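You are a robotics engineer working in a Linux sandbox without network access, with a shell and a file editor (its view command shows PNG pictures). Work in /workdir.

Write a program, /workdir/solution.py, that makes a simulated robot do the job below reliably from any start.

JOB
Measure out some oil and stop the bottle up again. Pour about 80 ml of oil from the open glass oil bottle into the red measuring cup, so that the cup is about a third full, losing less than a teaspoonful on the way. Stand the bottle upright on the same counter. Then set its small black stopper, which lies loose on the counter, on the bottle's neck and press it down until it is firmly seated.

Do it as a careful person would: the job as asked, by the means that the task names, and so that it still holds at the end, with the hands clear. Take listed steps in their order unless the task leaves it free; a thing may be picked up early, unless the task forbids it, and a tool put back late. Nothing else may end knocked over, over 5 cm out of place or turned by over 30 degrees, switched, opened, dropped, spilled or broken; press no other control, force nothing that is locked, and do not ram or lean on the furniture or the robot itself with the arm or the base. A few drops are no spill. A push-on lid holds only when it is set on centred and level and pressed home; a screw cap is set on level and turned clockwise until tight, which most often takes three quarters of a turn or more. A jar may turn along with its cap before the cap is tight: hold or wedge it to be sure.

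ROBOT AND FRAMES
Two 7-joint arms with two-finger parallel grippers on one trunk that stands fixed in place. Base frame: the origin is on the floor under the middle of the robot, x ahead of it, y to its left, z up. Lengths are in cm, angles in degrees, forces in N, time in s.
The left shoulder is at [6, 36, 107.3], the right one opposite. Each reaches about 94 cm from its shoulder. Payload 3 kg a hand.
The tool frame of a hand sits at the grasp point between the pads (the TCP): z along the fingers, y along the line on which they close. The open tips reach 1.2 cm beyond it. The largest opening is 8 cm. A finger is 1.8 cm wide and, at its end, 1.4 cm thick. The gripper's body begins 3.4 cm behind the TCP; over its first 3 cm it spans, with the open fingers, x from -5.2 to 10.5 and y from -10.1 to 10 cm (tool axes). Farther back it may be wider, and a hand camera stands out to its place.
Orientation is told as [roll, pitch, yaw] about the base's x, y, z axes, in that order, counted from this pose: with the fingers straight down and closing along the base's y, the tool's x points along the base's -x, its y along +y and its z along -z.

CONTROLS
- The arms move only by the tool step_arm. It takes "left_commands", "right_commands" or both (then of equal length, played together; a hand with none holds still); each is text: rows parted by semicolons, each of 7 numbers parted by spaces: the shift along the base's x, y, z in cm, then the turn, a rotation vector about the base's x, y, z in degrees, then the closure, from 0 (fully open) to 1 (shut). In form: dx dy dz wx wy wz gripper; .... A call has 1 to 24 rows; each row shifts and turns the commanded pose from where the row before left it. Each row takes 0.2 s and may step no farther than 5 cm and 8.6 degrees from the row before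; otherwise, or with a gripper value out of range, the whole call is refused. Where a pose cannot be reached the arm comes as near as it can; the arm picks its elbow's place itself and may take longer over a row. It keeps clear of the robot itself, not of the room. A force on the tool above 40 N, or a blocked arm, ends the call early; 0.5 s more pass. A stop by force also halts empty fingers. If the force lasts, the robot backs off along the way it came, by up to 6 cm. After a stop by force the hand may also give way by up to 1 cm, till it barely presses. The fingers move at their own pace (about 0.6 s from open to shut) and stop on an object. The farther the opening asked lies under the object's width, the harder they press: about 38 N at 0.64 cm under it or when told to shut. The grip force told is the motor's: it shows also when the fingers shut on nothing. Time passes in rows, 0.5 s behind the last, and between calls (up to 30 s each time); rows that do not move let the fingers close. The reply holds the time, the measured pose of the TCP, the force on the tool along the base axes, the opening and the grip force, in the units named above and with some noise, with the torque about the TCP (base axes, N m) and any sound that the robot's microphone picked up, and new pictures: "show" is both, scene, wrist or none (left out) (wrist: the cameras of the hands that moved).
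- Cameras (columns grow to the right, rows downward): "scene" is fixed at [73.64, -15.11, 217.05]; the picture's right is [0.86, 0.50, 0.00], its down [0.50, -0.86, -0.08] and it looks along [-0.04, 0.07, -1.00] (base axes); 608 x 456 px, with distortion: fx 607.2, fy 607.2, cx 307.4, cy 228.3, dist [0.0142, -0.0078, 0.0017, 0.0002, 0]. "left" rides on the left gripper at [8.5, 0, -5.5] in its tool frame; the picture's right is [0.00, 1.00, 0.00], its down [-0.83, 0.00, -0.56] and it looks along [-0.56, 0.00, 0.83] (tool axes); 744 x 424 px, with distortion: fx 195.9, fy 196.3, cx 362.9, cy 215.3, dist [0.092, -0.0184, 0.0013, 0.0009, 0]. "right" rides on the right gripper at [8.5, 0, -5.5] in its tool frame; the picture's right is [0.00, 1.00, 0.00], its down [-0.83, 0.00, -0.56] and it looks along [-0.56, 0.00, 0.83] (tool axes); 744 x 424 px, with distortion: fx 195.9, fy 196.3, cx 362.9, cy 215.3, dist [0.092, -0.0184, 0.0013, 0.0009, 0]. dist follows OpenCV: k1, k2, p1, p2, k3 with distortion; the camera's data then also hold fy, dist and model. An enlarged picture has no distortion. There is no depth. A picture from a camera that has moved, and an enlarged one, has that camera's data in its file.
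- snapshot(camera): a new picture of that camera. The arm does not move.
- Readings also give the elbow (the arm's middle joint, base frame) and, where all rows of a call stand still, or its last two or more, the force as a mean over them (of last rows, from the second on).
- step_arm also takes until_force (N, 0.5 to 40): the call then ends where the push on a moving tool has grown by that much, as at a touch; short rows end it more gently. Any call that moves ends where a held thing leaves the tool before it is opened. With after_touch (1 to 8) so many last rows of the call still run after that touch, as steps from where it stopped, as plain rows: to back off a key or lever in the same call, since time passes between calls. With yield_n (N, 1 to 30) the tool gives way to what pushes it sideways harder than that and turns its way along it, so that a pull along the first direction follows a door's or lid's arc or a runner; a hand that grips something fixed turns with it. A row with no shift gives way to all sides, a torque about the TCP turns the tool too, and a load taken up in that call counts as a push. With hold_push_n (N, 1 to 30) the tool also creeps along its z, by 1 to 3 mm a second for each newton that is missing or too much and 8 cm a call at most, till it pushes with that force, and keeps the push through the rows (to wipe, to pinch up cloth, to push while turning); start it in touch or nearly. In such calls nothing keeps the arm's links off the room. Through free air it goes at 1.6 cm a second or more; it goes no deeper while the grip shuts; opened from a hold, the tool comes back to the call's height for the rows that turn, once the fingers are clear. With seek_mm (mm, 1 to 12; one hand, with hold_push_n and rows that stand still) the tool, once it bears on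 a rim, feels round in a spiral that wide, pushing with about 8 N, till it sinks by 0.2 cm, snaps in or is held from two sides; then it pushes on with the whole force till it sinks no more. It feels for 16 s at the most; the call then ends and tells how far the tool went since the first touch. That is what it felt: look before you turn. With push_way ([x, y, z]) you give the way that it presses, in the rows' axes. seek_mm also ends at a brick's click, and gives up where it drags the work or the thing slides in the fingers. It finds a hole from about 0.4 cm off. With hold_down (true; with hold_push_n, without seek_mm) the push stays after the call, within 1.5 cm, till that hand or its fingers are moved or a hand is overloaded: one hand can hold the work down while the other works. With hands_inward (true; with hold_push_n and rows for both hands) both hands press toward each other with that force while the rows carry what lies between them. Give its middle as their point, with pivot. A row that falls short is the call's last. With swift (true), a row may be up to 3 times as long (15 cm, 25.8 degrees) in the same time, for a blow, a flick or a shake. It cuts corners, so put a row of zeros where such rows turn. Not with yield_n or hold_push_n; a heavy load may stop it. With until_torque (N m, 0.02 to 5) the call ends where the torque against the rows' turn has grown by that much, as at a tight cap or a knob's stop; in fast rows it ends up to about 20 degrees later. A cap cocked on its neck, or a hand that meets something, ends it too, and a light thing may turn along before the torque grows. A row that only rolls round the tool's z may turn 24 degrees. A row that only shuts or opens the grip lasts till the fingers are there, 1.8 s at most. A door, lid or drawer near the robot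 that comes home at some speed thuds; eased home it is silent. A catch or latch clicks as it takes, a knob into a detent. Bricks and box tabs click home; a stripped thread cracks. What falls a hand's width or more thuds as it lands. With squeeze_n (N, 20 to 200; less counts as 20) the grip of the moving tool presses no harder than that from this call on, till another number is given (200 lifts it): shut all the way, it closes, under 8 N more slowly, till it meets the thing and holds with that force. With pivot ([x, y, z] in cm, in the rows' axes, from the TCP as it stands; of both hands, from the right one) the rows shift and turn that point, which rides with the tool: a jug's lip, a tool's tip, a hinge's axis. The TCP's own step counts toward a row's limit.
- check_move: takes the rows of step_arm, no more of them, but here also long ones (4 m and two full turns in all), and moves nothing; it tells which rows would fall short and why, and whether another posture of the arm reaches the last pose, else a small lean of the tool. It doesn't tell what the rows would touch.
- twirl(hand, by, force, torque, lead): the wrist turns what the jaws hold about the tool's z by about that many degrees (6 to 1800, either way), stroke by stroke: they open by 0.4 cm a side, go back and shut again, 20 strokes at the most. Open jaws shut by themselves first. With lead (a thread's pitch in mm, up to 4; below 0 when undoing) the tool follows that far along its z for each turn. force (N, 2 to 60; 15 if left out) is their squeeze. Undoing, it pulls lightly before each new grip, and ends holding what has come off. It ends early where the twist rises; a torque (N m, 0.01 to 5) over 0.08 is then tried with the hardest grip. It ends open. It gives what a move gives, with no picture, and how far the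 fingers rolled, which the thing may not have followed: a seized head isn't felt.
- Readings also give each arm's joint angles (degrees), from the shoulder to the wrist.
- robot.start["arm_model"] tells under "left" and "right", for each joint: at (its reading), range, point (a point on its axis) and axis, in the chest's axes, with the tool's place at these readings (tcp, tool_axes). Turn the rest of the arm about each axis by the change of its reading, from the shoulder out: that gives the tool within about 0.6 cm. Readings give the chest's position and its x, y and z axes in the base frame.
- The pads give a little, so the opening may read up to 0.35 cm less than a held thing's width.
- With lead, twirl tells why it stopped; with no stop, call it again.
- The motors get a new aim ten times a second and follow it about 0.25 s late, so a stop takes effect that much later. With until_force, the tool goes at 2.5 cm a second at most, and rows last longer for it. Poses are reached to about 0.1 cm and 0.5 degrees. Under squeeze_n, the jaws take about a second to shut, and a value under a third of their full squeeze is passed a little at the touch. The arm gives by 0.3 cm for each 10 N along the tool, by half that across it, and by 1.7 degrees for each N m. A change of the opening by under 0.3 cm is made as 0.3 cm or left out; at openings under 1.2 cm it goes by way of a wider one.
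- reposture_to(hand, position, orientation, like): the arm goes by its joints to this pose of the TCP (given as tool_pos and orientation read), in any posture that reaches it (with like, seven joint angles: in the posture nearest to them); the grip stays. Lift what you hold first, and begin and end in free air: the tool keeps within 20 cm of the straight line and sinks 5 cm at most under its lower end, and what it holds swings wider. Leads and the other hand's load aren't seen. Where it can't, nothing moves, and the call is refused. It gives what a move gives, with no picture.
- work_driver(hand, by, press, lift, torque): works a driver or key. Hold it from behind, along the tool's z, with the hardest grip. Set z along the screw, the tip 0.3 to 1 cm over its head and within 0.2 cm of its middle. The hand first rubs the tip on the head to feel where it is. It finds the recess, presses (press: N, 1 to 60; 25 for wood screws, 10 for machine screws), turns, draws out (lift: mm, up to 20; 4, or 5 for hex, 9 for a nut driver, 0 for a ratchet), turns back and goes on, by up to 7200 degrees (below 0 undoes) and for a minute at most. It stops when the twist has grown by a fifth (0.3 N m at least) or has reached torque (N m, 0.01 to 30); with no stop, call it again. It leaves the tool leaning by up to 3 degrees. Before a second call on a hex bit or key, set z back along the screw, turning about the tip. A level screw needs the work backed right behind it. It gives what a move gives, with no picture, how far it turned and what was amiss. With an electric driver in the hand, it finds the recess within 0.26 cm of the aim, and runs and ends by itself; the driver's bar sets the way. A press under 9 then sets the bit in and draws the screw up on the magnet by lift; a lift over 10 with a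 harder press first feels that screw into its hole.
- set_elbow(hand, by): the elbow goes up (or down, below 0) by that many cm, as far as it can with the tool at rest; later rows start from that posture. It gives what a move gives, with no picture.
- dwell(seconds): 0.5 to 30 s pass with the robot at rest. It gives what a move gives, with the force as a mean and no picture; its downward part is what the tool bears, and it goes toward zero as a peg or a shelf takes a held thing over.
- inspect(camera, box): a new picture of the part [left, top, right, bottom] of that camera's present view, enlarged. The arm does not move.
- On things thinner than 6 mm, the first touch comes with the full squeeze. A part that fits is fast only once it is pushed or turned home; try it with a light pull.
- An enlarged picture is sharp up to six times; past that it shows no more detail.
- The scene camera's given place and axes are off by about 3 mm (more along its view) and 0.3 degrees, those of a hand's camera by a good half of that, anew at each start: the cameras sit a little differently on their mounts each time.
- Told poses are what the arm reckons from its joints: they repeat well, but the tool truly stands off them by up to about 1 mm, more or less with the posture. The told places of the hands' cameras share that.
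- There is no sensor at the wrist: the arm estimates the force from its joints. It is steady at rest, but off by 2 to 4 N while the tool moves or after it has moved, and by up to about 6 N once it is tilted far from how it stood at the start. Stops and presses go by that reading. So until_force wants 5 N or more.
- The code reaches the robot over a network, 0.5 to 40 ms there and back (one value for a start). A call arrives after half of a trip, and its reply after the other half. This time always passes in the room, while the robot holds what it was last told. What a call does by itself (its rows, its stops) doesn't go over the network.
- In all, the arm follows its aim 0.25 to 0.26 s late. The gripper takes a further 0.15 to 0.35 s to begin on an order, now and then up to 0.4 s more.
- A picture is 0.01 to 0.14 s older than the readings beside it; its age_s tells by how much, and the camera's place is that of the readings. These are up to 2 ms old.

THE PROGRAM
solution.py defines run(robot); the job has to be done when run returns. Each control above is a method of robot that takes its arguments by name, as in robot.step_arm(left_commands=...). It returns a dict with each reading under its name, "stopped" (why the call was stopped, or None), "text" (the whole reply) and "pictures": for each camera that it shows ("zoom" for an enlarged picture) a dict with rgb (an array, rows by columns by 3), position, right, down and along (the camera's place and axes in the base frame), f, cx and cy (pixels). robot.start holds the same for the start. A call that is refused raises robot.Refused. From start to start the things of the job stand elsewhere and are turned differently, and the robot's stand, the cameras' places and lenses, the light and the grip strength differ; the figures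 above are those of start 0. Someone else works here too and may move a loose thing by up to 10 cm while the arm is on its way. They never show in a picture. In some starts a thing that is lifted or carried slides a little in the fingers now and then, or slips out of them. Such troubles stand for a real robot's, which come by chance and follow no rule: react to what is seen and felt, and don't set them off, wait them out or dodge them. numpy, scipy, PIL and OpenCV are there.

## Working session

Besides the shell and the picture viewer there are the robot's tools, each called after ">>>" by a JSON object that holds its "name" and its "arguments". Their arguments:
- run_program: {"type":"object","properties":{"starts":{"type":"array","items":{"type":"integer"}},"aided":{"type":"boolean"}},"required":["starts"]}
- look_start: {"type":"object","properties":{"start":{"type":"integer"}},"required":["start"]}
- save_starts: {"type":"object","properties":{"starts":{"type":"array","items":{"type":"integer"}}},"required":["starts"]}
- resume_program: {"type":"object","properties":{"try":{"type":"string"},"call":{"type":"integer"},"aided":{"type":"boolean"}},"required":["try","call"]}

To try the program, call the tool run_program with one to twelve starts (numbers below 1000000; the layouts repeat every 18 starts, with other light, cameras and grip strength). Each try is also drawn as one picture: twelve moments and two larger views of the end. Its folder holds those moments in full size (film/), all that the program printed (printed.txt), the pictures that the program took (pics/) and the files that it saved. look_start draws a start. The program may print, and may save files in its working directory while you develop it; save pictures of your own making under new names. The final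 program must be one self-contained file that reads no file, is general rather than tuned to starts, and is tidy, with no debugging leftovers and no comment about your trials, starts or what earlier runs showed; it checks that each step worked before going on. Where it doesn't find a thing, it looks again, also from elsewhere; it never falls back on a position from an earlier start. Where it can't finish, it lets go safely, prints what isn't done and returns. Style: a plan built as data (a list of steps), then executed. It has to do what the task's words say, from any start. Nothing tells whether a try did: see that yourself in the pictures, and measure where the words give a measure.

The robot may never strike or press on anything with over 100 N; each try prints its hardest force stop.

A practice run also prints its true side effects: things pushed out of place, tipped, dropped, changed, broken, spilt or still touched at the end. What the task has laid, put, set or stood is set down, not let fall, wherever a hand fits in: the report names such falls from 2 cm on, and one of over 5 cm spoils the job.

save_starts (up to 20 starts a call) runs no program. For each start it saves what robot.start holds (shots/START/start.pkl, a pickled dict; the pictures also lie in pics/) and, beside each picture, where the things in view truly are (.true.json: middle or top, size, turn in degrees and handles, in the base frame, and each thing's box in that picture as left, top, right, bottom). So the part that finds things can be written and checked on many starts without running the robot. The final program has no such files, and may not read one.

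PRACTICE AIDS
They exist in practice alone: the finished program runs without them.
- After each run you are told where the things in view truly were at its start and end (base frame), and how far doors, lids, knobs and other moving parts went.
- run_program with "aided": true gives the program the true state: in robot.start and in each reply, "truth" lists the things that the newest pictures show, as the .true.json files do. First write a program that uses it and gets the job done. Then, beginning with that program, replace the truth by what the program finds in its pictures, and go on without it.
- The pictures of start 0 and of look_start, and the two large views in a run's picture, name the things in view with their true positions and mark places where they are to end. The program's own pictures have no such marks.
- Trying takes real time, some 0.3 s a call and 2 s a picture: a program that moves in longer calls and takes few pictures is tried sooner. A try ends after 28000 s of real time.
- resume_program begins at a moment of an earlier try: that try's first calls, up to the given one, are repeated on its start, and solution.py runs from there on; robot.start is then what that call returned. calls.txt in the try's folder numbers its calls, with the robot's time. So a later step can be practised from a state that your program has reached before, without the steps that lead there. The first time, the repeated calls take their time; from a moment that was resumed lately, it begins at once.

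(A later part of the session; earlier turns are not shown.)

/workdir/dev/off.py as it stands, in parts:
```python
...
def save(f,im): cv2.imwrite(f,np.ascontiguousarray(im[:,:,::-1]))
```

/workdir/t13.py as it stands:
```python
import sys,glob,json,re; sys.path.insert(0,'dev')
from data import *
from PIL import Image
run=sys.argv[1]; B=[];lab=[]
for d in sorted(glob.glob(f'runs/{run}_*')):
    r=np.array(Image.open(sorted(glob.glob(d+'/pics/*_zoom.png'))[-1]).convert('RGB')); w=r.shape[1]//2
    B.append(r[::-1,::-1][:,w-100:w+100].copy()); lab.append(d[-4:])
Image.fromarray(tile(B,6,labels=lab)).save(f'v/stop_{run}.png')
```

>>> {"name": "run_program", "arguments": {"starts": [60024,60025,60026,60027,60028,60029,123457,246803,382196,655373,800011,954321]}}

```text
start 60024: the program ran to its end; ended at 136 s after 153 calls; force stops 0; side effects: none; picture: runs/029_start60024/film.png
truly, at the start (base frame, cm): oil bottle middle [90.3, -20.9, 100.7], turned 151.0 degrees; measuring cup middle [77.5, 3.9, 94.0], turned -105.0 degrees; right counter top [90.0, -35.0, 91.5], turned -90.0 degrees; oil bottle stopper middle [66.8, -9.0, 92.6], turned -90.0 degrees; tea towel middle [86.0, -37.8, 91.8], its own corners [[69.3, -26.4, 91.6], [69.5, -26.9, 91.8], [70.1, -26.8, 91.9], [70.6, -26.8, 92.1]], 27% lying open
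truly, at the end (base frame, cm): oil bottle middle [81.2, -19.2, 100.7], turned 150.0 degrees; measuring cup middle [77.5, 3.9, 94.0], turned -105.0 degrees; right counter top [90.0, -35.0, 91.5], turned -90.0 degrees; oil bottle stopper middle [81.2, -19.2, 111.1], turned -103.0 degrees; pepper mill top middle [92.3, 4.7, 102.7], turned to -0.0 degrees (shut 0.0, open 360.0)
truly, parts that move: pepper mill top turns from 0 (shut) to 360 (open) degrees: -0 at the start, -0 to -0 on the way, -0 at the end; salt mill top turns from 0 (shut) to 360 (open) degrees: -0 at the start, -0 to -0 on the way, -0 at the end
The cup holds 79 ml of oil.
The oil is measured out and the bottle is stopped up.

start 60025: the program ran to its end; ended at 137 s after 159 calls; force stops 0; side effects: none; picture: runs/029_start60025/film.png
truly, at the start (base frame, cm): oil bottle middle [81.1, -14.0, 100.7], turned -66.0 degrees; measuring cup middle [82.7, 7.8, 94.0], turned -105.0 degrees; right counter top [90.0, -30.0, 91.5], turned -90.0 degrees
truly, at the end (base frame, cm): oil bottle middle [79.5, -14.1, 100.7], turned -66.0 degrees; measuring cup middle [82.7, 7.8, 94.0], turned -105.0 degrees; right counter top [90.0, -30.0, 91.5], turned -90.0 degrees; oil bottle stopper middle [79.5, -14.1, 111.1], turned -48.0 degrees; pepper mill top middle [97.5, 8.6, 102.7], turned to 0.0 degrees (shut 0.0, open 360.0)
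truly, parts that move: pepper mill top turns from 0 (shut) to 360 (open) degrees: 0 at the start, 0 to 0 on the way, 0 at the end; salt mill top turns from 0 (shut) to 360 (open) degrees: 0 at the start, 0 to 0 on the way, 0 at the end; front right burner knob turns from 0 (shut) to 270 (open) degrees: 0 at the start, 0 to 0 on the way, 0 at the end; back right burner knob turns from 0 (shut) to 270 (open) degrees: 0 at the start, 0 to 0 on the way, 0 at the end; pan cupboard door turns from 0 (shut) to 100 (open) degrees: 0 at the start, 0 to 0 on the way, 0 at the end
The cup holds 78 ml of oil.
The oil is measured out and the bottle is stopped up.

start 60026: the program ran to its end; ended at 136 s after 163 calls; force stops 0; side effects: none; picture: runs/029_start60026/film.png
truly, at the start (base frame, cm): oil bottle middle [88.3, -17.6, 100.7], turned -71.0 degrees; measuring cup middle [73.7, 8.9, 94.0], turned -105.0 degrees; right counter top [85.0, -30.0, 91.5], turned -90.0 degrees; tea towel middle [81.0, -32.8, 91.8], its own corners [[64.3, -21.4, 91.6], [64.5, -21.9, 91.8], [65.2, -21.8, 91.9], [65.6, -21.8, 92.1]], 27% lying open; toaster cancel button middle [82.5, -53.0, 95.3], slid to -0.0 (shut 0.0, open 0.2); oil bottle stopper middle [63.0, -4.0, 92.6], turned -90.0 degrees
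truly, at the end (base frame, cm): oil bottle middle [80.2, -13.9, 100.7], turned -70.0 degrees; measuring cup middle [73.7, 8.9, 94.0], turned -105.0 degrees; right counter top [85.0, -30.0, 91.5], turned -90.0 degrees; oil bottle stopper middle [80.2, -13.9, 111.1], turned -99.0 degrees; pepper mill top middle [88.5, 9.7, 102.7], turned to -0.0 degrees (shut 0.0, open 360.0); salt mill top middle [88.2, 3.6, 102.7], turned to -0.0 degrees (shut 0.0, open 360.0); pepper mill middle [88.5, 9.7, 95.9], turned -90.0 degrees; small cup middle [76.0, -0.5, 93.8], turned -90.0 degrees; salt mill middle [88.2, 3.6, 95.9], turned -90.0 degrees
truly, parts that move: toaster cancel button slides from 0 (shut) to 2 (open) mm: -0 at the start, -0 to -0 on the way, -0 at the end; pepper mill top turns from 0 (shut) to 360 (open) degrees: -0 at the start, -0 to -0 on the way, -0 at the end; salt mill top turns from 0 (shut) to 360 (open) degrees: -0 at the start, -0 to -0 on the way, -0 at the end; front right burner knob turns from 0 (shut) to 270 (open) degrees: 0 at the start, 0 to 0 on the way, 0 at the end
The cup holds 81 ml of oil.
The oil is measured out and the bottle is stopped up.

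start 60027: the program ran to its end; ended at 138 s after 157 calls; force stops 0; side effects: none; picture: runs/029_start60027/film.png
truly, at the start (base frame, cm): oil bottle middle [72.1, -11.1, 100.7], turned 1.0 degrees; measuring cup middle [85.2, 13.9, 94.0], turned -105.0 degrees; right counter top [95.0, -25.0, 91.5], turned -90.0 degrees
truly, at the end (base frame, cm): oil bottle middle [77.0, -9.6, 100.7], turned -3.0 degrees; measuring cup middle [85.2, 13.9, 94.0], turned -105.0 degrees; right counter top [95.0, -25.0, 91.5], turned -90.0 degrees; oil bottle stopper middle [77.0, -9.6, 111.1], turned -7.0 degrees; pepper mill top middle [100.0, 14.7, 102.7], turned to -0.0 degrees (shut 0.0, open 360.0)
truly, parts that move: pepper mill top turns from 0 (shut) to 360 (open) degrees: -0 at the start, -0 to -0 on the way, -0 at the end; salt mill top turns from 0 (shut) to 360 (open) degrees: -0 at the start, -0 to -0 on the way, -0 at the end; front right burner knob turns from 0 (shut) to 270 (open) degrees: 0 at the start, 0 to 0 on the way, 0 at the end
The cup holds 80 ml of oil.
The oil is measured out and the bottle is stopped up.

start 60028: the program ran to its end; ended at 138 s after 161 calls; force stops 0; side effects: none; picture: runs/029_start60028/film.png
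truly, at the start (base frame, cm): oil bottle middle [72.1, -17.0, 100.7], turned -23.0 degrees; measuring cup middle [71.6, 11.0, 94.0], turned -97.0 degrees; right counter top [85.0, -30.0, 91.5], turned -90.0 degrees; oil bottle stopper middle [61.6, -4.0, 92.6], turned -90.0 degrees
truly, at the end (base frame, cm): oil bottle middle [73.1, -14.6, 100.7], turned -23.0 degrees; measuring cup middle [71.6, 11.0, 94.0], turned -97.0 degrees; right counter top [85.0, -30.0, 91.5], turned -90.0 degrees; oil bottle stopper middle [73.1, -14.6, 111.1], turned -77.0 degrees; pepper mill top middle [87.1, 9.7, 102.7], turned to -0.0 degrees (shut 0.0, open 360.0); salt mill top middle [86.8, 3.6, 102.7], turned to -0.0 degrees (shut 0.0, open 360.0); pepper mill middle [87.1, 9.7, 95.9], turned -90.0 degrees; small cup middle [74.6, -0.5, 93.8], turned -90.0 degrees; salt mill middle [86.8, 3.6, 95.9], turned -90.0 degrees; canister lid middle [93.9, -0.4, 110.1], turned -90.0 degrees
truly, parts that move: pepper mill top turns from 0 (shut) to 360 (open) degrees: -0 at the start, -0 to -0 on the way, -0 at the end; salt mill top turns from 0 (shut) to 360 (open) degrees: -0 at the start, -0 to -0 on the way, -0 at the end
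The cup holds 80 ml of oil.
The oil is measured out and the bottle is stopped up.

start 60029: the program ran to its end; ended at 136 s after 157 calls; force stops 0; side effects: none; picture: runs/029_start60029/film.png
truly, at the start (base frame, cm): oil bottle middle [80.0, -14.0, 100.7], turned -94.0 degrees; measuring cup middle [71.8, 8.9, 94.0], turned -105.0 degrees; right counter top [85.0, -30.0, 91.5], turned -90.0 degrees; oil bottle stopper middle [61.1, -4.0, 92.6], turned -90.0 degrees; tea towel middle [81.0, -32.8, 91.8], its own corners [[64.3, -21.4, 91.6], [64.5, -21.9, 91.8], [65.1, -21.8, 91.9], [65.6, -21.8, 92.1]], 27% lying open; pepper mill top middle [86.6, 9.7, 102.7], turned to -0.0 degrees (shut 0.0, open 360.0)
truly, at the end (base frame, cm): oil bottle middle [79.7, -14.0, 100.7], turned -94.0 degrees; measuring cup middle [71.8, 8.9, 94.0], turned -105.0 degrees; right counter top [85.0, -30.0, 91.5], turned -90.0 degrees; oil bottle stopper middle [79.7, -14.0, 111.1], turned -99.0 degrees; pepper mill top middle [86.6, 9.7, 102.7], turned to -0.0 degrees (shut 0.0, open 360.0); salt mill top middle [86.3, 3.6, 102.7], turned to -0.0 degrees (shut 0.0, open 360.0); pepper mill middle [86.6, 9.7, 95.9], turned -90.0 degrees; small cup middle [74.1, -0.5, 93.8], turned -90.0 degrees; salt mill middle [86.3, 3.6, 95.9], turned -90.0 degrees; canister lid middle [93.4, -0.4, 110.1], turned -90.0 degrees
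truly, parts that move: pepper mill top turns from 0 (shut) to 360 (open) degrees: -0 at the start, -0 to -0 on the way, -0 at the end; salt mill top turns from 0 (shut) to 360 (open) degrees: -0 at the start, -0 to -0 on the way, -0 at the end
The cup holds 81 ml of oil.
The oil is measured out and the bottle is stopped up.

start 123457: the program ran to its end; ended at 131 s after 155 calls; force stops 0; side effects: none; picture: runs/029_start123457/film.png
truly, at the start (base frame, cm): oil bottle middle [81.1, -14.0, 100.7], turned -66.0 degrees; measuring cup middle [82.7, 7.8, 94.0], turned -105.0 degrees; right counter top [90.0, -30.0, 91.5], turned -90.0 degrees
truly, at the end (base frame, cm): oil bottle middle [79.8, -14.0, 100.7], turned -66.0 degrees; measuring cup middle [82.7, 7.8, 94.0], turned -105.0 degrees; right counter top [90.0, -30.0, 91.5], turned -90.0 degrees; oil bottle stopper middle [79.8, -14.0, 111.1], turned -39.0 degrees; pepper mill top middle [97.5, 8.6, 102.7], turned to 0.0 degrees (shut 0.0, open 360.0)
truly, parts that move: pepper mill top turns from 0 (shut) to 360 (open) degrees: 0 at the start, 0 to 0 on the way, 0 at the end; salt mill top turns from 0 (shut) to 360 (open) degrees: 0 at the start, 0 to 0 on the way, 0 at the end; front right burner knob turns from 0 (shut) to 270 (open) degrees: 0 at the start, 0 to 0 on the way, 0 at the end; back right burner knob turns from 0 (shut) to 270 (open) degrees: 0 at the start, 0 to 0 on the way, 0 at the end
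The cup holds 79 ml of oil.
The oil is measured out and the bottle is stopped up.

start 246803: the program ran to its end; ended at 138 s after 153 calls; force stops 0; side effects: none; picture: runs/029_start246803/film.png
truly, at the start (base frame, cm): oil bottle middle [79.8, -18.2, 100.7], turned 39.0 degrees; measuring cup middle [85.2, 3.9, 94.0], turned -105.0 degrees; right counter top [95.0, -35.0, 91.5], turned -90.0 degrees; oil bottle stopper middle [74.5, -9.0, 92.6], turned -90.0 degrees
truly, at the end (base frame, cm): oil bottle middle [80.4, -18.3, 100.7], turned 39.0 degrees; measuring cup middle [85.2, 3.9, 94.0], turned -105.0 degrees; right counter top [95.0, -35.0, 91.5], turned -90.0 degrees; oil bottle stopper middle [80.4, -18.3, 111.1], turned -27.0 degrees
truly, parts that move: pepper mill top turns from 0 (shut) to 360 (open) degrees: -0 at the start, -0 to -0 on the way, -0 at the end; salt mill top turns from 0 (shut) to 360 (open) degrees: -0 at the start, -0 to -0 on the way, -0 at the end; front right burner knob turns from 0 (shut) to 270 (open) degrees: 0 at the start, 0 to 0 on the way, 0 at the end
The cup holds 79 ml of oil.
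The oil is measured out and the bottle is stopped up.

start 382196: the program ran to its end; ended at 134 s after 163 calls; force stops 0; side effects: none; picture: runs/029_start382196/film.png
truly, at the start (base frame, cm): oil bottle middle [78.5, -14.5, 100.7], turned -140.0 degrees; measuring cup middle [77.2, 11.5, 94.0], turned 90.0 degrees; right counter top [90.0, -30.0, 91.5], turned -90.0 degrees; pepper mill top middle [94.7, 9.7, 102.7], turned to -0.0 degrees (shut 0.0, open 360.0); oil bottle stopper middle [69.2, -4.0, 92.6], turned -90.0 degrees; salt mill top middle [94.4, 3.6, 102.7], turned to -0.0 degrees (shut 0.0, open 360.0); small cup middle [82.2, -0.5, 93.8], turned -90.0 degrees
truly, at the end (base frame, cm): oil bottle middle [78.9, -14.4, 100.7], turned -139.0 degrees; measuring cup middle [77.2, 11.5, 94.0], turned 90.0 degrees; right counter top [90.0, -30.0, 91.5], turned -90.0 degrees; oil bottle stopper middle [78.9, -14.4, 111.1], turned -64.0 degrees; pepper mill top middle [94.7, 9.7, 102.7], turned to -0.0 degrees (shut 0.0, open 360.0); salt mill top middle [94.4, 3.6, 102.7], turned to -0.0 degrees (shut 0.0, open 360.0)
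truly, parts that move: pepper mill top turns from 0 (shut) to 360 (open) degrees: -0 at the start, -0 to -0 on the way, -0 at the end; salt mill top turns from 0 (shut) to 360 (open) degrees: -0 at the start, -0 to -0 on the way, -0 at the end; front right burner knob turns from 0 (shut) to 270 (open) degrees: 0 at the start, 0 to 0 on the way, 0 at the end; back right burner knob turns from 0 (shut) to 270 (open) degrees: 0 at the start, 0 to 0 on the way, 0 at the end
The cup holds 81 ml of oil.
The oil is measured out and the bottle is stopped up.

start 655373: the program ran to its end; ended at 190 s after 205 calls; force stops 0; side effects: none; picture: runs/029_start655373/film.png
truly, at the start (base frame, cm): oil bottle middle [78.4, -17.2, 100.7], turned 67.0 degrees; measuring cup middle [72.9, 8.9, 94.0], turned -105.0 degrees; right counter top [85.0, -30.0, 91.5], turned -90.0 degrees; oil bottle stopper middle [62.2, -4.0, 92.6], turned -90.0 degrees; pepper mill top middle [87.7, 9.7, 102.7], turned to -0.0 degrees (shut 0.0, open 360.0); salt mill top middle [87.4, 3.6, 102.7], turned to -0.0 degrees (shut 0.0, open 360.0)
truly, at the end (base frame, cm): oil bottle middle [79.1, -14.4, 100.7], turned 72.0 degrees; measuring cup middle [72.9, 8.9, 94.0], turned -105.0 degrees; right counter top [85.0, -30.0, 91.5], turned -90.0 degrees; oil bottle stopper middle [79.1, -14.4, 111.1], turned -93.0 degrees; pepper mill top middle [87.7, 9.7, 102.7], turned to -0.0 degrees (shut 0.0, open 360.0); salt mill top middle [87.4, 3.6, 102.7], turned to -0.0 degrees (shut 0.0, open 360.0); pepper mill middle [87.7, 9.7, 95.9], turned -90.0 degrees; small cup middle [75.2, -0.5, 93.8], turned -90.0 degrees; salt mill middle [87.4, 3.6, 95.9], turned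 -90.0 degrees; canister lid middle [94.5, -0.4, 110.1], turned -90.0 degrees
truly, parts that move: pepper mill top turns from 0 (shut) to 360 (open) degrees: -0 at the start, -0 to -0 on the way, -0 at the end; salt mill top turns from 0 (shut) to 360 (open) degrees: -0 at the start, -0 to -0 on the way, -0 at the end; front right burner knob turns from 0 (shut) to 270 (open) degrees: 0 at the start, 0 to 0 on the way, 0 at the end
Could not take the oil bottle: the oil bottle slipped out of the grip.
Going back to take the oil bottle.
Could not take the oil bottle: the oil bottle slipped out of the grip.
Going back to take the oil bottle.
The cup holds 79 ml of oil.
The oil is measured out and the bottle is stopped up.

start 800011: the program ran to its end; ended at 141 s after 163 calls; force stops 0; side effects: none; picture: runs/029_start800011/film.png
truly, at the start (base frame, cm): oil bottle middle [78.1, -16.3, 100.7], turned -131.0 degrees; measuring cup middle [76.9, 3.9, 94.0], turned -105.0 degrees; right counter top [90.0, -35.0, 91.5], turned -90.0 degrees; oil bottle stopper middle [66.2, -9.0, 92.6], turned -90.0 degrees; pepper mill top middle [91.7, 4.7, 102.7], turned to -0.0 degrees (shut 0.0, open 360.0); small cup middle [79.2, -5.5, 93.8], turned -90.0 degrees; salt mill top middle [91.4, -1.4, 102.7], turned to -0.0 degrees (shut 0.0, open 360.0)
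truly, at the end (base frame, cm): oil bottle middle [79.1, -16.4, 100.7], turned -134.0 degrees; measuring cup middle [76.9, 3.9, 94.0], turned -105.0 degrees; right counter top [90.0, -35.0, 91.5], turned -90.0 degrees; oil bottle stopper middle [79.1, -16.4, 111.1], turned -65.0 degrees; pepper mill top middle [91.7, 4.7, 102.7], turned to -0.0 degrees (shut 0.0, open 360.0)
truly, parts that move: pepper mill top turns from 0 (shut) to 360 (open) degrees: -0 at the start, -0 to -0 on the way, -0 at the end; salt mill top turns from 0 (shut) to 360 (open) degrees: -0 at the start, -0 to -0 on the way, -0 at the end
The cup holds 79 ml of oil.
The oil is measured out and the bottle is stopped up.

start 954321: the program ran to its end; ended at 141 s after 157 calls; force stops 0; side effects: none; picture: runs/029_start954321/film.png
truly, at the start (base frame, cm): oil bottle middle [72.1, -11.1, 100.7], turned 0.0 degrees; measuring cup middle [85.2, 13.9, 94.0], turned -105.0 degrees; right counter top [95.0, -25.0, 91.5], turned -90.0 degrees; oil bottle stopper middle [74.5, 1.0, 92.6], turned -90.0 degrees
truly, at the end (base frame, cm): oil bottle middle [76.5, -9.2, 100.7], turned 0.0 degrees; measuring cup middle [85.2, 13.9, 94.0], turned -105.0 degrees; right counter top [95.0, -25.0, 91.5], turned -90.0 degrees; oil bottle stopper middle [76.5, -9.2, 111.1], turned -9.0 degrees; pepper mill top middle [100.0, 14.7, 102.7], turned to -0.0 degrees (shut 0.0, open 360.0)
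truly, parts that move: pepper mill top turns from 0 (shut) to 360 (open) degrees: -0 at the start, -0 to -0 on the way, -0 at the end; salt mill top turns from 0 (shut) to 360 (open) degrees: -0 at the start, -0 to -0 on the way, -0 at the end; front right burner knob turns from 0 (shut) to 270 (open) degrees: 0 at the start, 0 to 0 on the way, 0 at the end
The cup holds 78 ml of oil.
The oil is measured out and the bottle is stopped up.
```

```bash
cd /workdir; python t12.py 028 | cut -c1-100; python t12.py 029 | cut -c1-100; for r in 028 029; do python t13.py $r; done; python - <<'E'
import numpy as np,cv2; from PIL import Image
rows=[]
for r in ('028','029'):
    rows+= [np.array(Image.open(f'/workdir/v/ends_{r}.png'))[:400,:1260], np.array(Image.open(f'/workdir/v/stop_{r}.png'))]
rows=[cv2.resize(x,(720,int(x.shape[0]*720/x.shape[1])),interpolation=cv2.INTER_AREA) for x in rows]
a,b=np.vstack(rows[:2]),np.vstack(rows[2:]); H=min(len(a),len(b))
Image.fromarray(np.hstack([a[:H],b[:H]])).save('/workdir/v/final_check.png')
E
cmp final.py solution.py && echo same
```

```text
028_start60012 before 12.24 after 7.64 q 0.53 0.50 left bottle: 83 ml | ['79']
028_start60013 before 11.96 after 7.52 q 0.53 0.51 left bottle: 80 ml | ['79']
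028_start60014 before 12.16 after 7.56 q 0.51 0.48 left bottle: 83 ml | ['78']
028_start60015 before 11.84 after 7.68 q 0.60 0.57 left bottle: 75 ml | ['78']
028_start60016 before 11.80 after 7.24 q 0.53 0.50 left bottle: 83 ml | ['79']
028_start60017 before 11.80 after 7.60 q 0.49 0.47 left bottle: 76 ml | ['77']
028_start60018 before 12.04 after 7.64 q 0.49 0.43 left bottle: 80 ml | ['78']
028_start60019 before 11.88 after 7.68 q 0.54 0.50 left bottle: 76 ml | ['79']
028_start60020 before 11.88 after 7.76 q 0.51 0.50 left bottle: 75 ml | ['79']
028_start60021 before 12.04 after 7.48 q 0.55 0.53 left bottle: 83 ml | ['78']
028_start60022 before 12.08 after 7.60 q 0.53 0.50 left bottle: 81 ml | ['79']
028_start60023 before 11.76 after 7.08 q 0.49 0.51 left bottle: 85 ml | ['80']
029_start123457 before 11.96 after 7.44 q 0.50 0.47 left bottle: 82 ml | ['79']
029_start246803 before 11.84 after 7.48 q 0.55 0.54 left bottle: 79 ml | ['79']
029_start382196 before 11.80 after 7.56 q 0.57 0.55 left bottle: 77 ml | ['81']
029_start60024 before 11.84 after 7.48 q 0.52 0.53 left bottle: 79 ml | ['79']
029_start60025 before 11.88 after 7.16 q 0.52 0.49 left bottle: 85 ml | ['78']
029_start60026 before 11.92 after 7.28 q 0.53 0.53 left bottle: 84 ml | ['81']
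029_start60027 before 12.36 after 8.00 q 0.49 0.49 left bottle: 79 ml | ['80']
029_start60028 before 12.12 after 7.32 q 0.52 0.52 left bottle: 87 ml | ['80']
029_start60029 before 11.84 after 7.16 q 0.54 0.50 left bottle: 85 ml | ['81']
029_start655373 before 11.84 after 7.40 q 0.48 0.50 left bottle: 80 ml | ['79']
029_start800011 before 12.04 after 7.48 q 0.54 0.52 left bottle: 83 ml | ['79']
029_start954321 before 11.76 after 7.76 q 0.53 0.55 left bottle: 72 ml | ['78']
same
```

View /workdir/v/final_check.png

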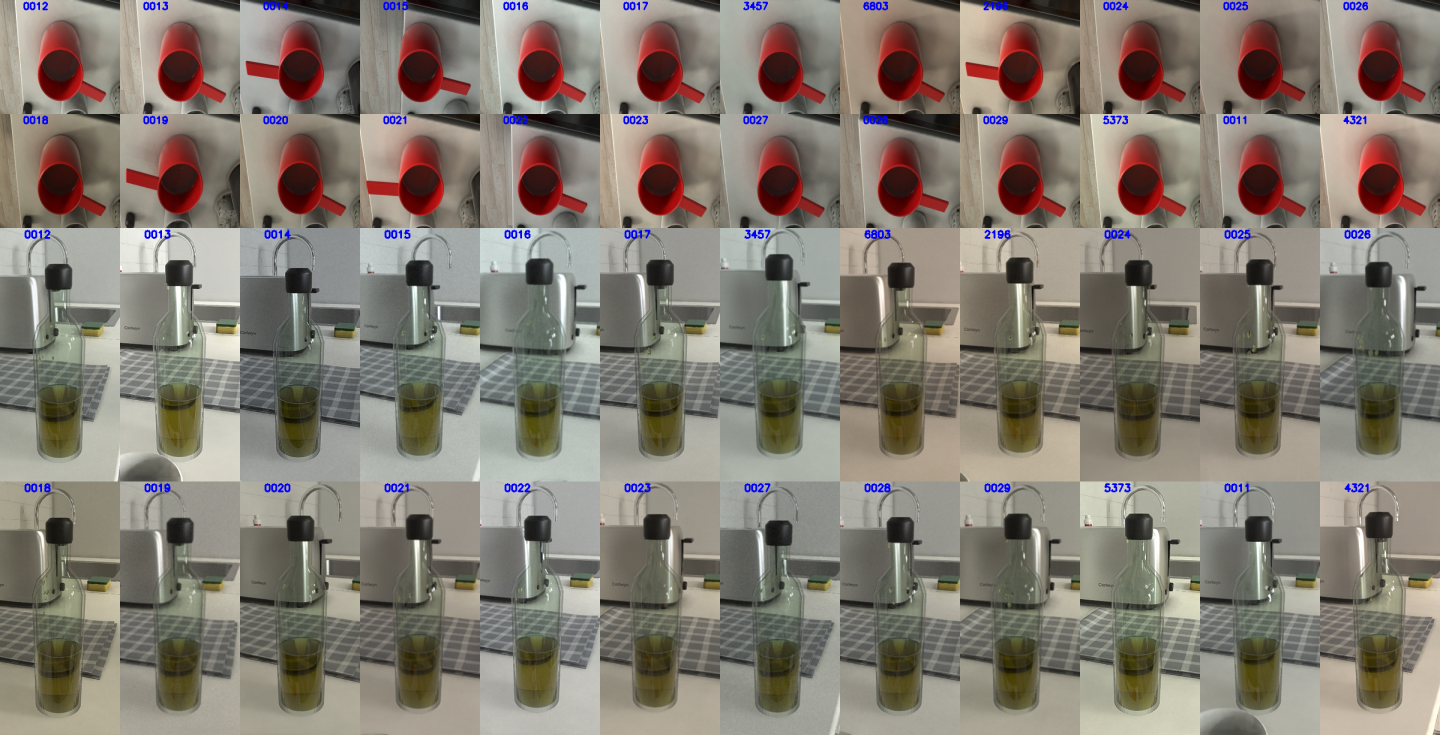

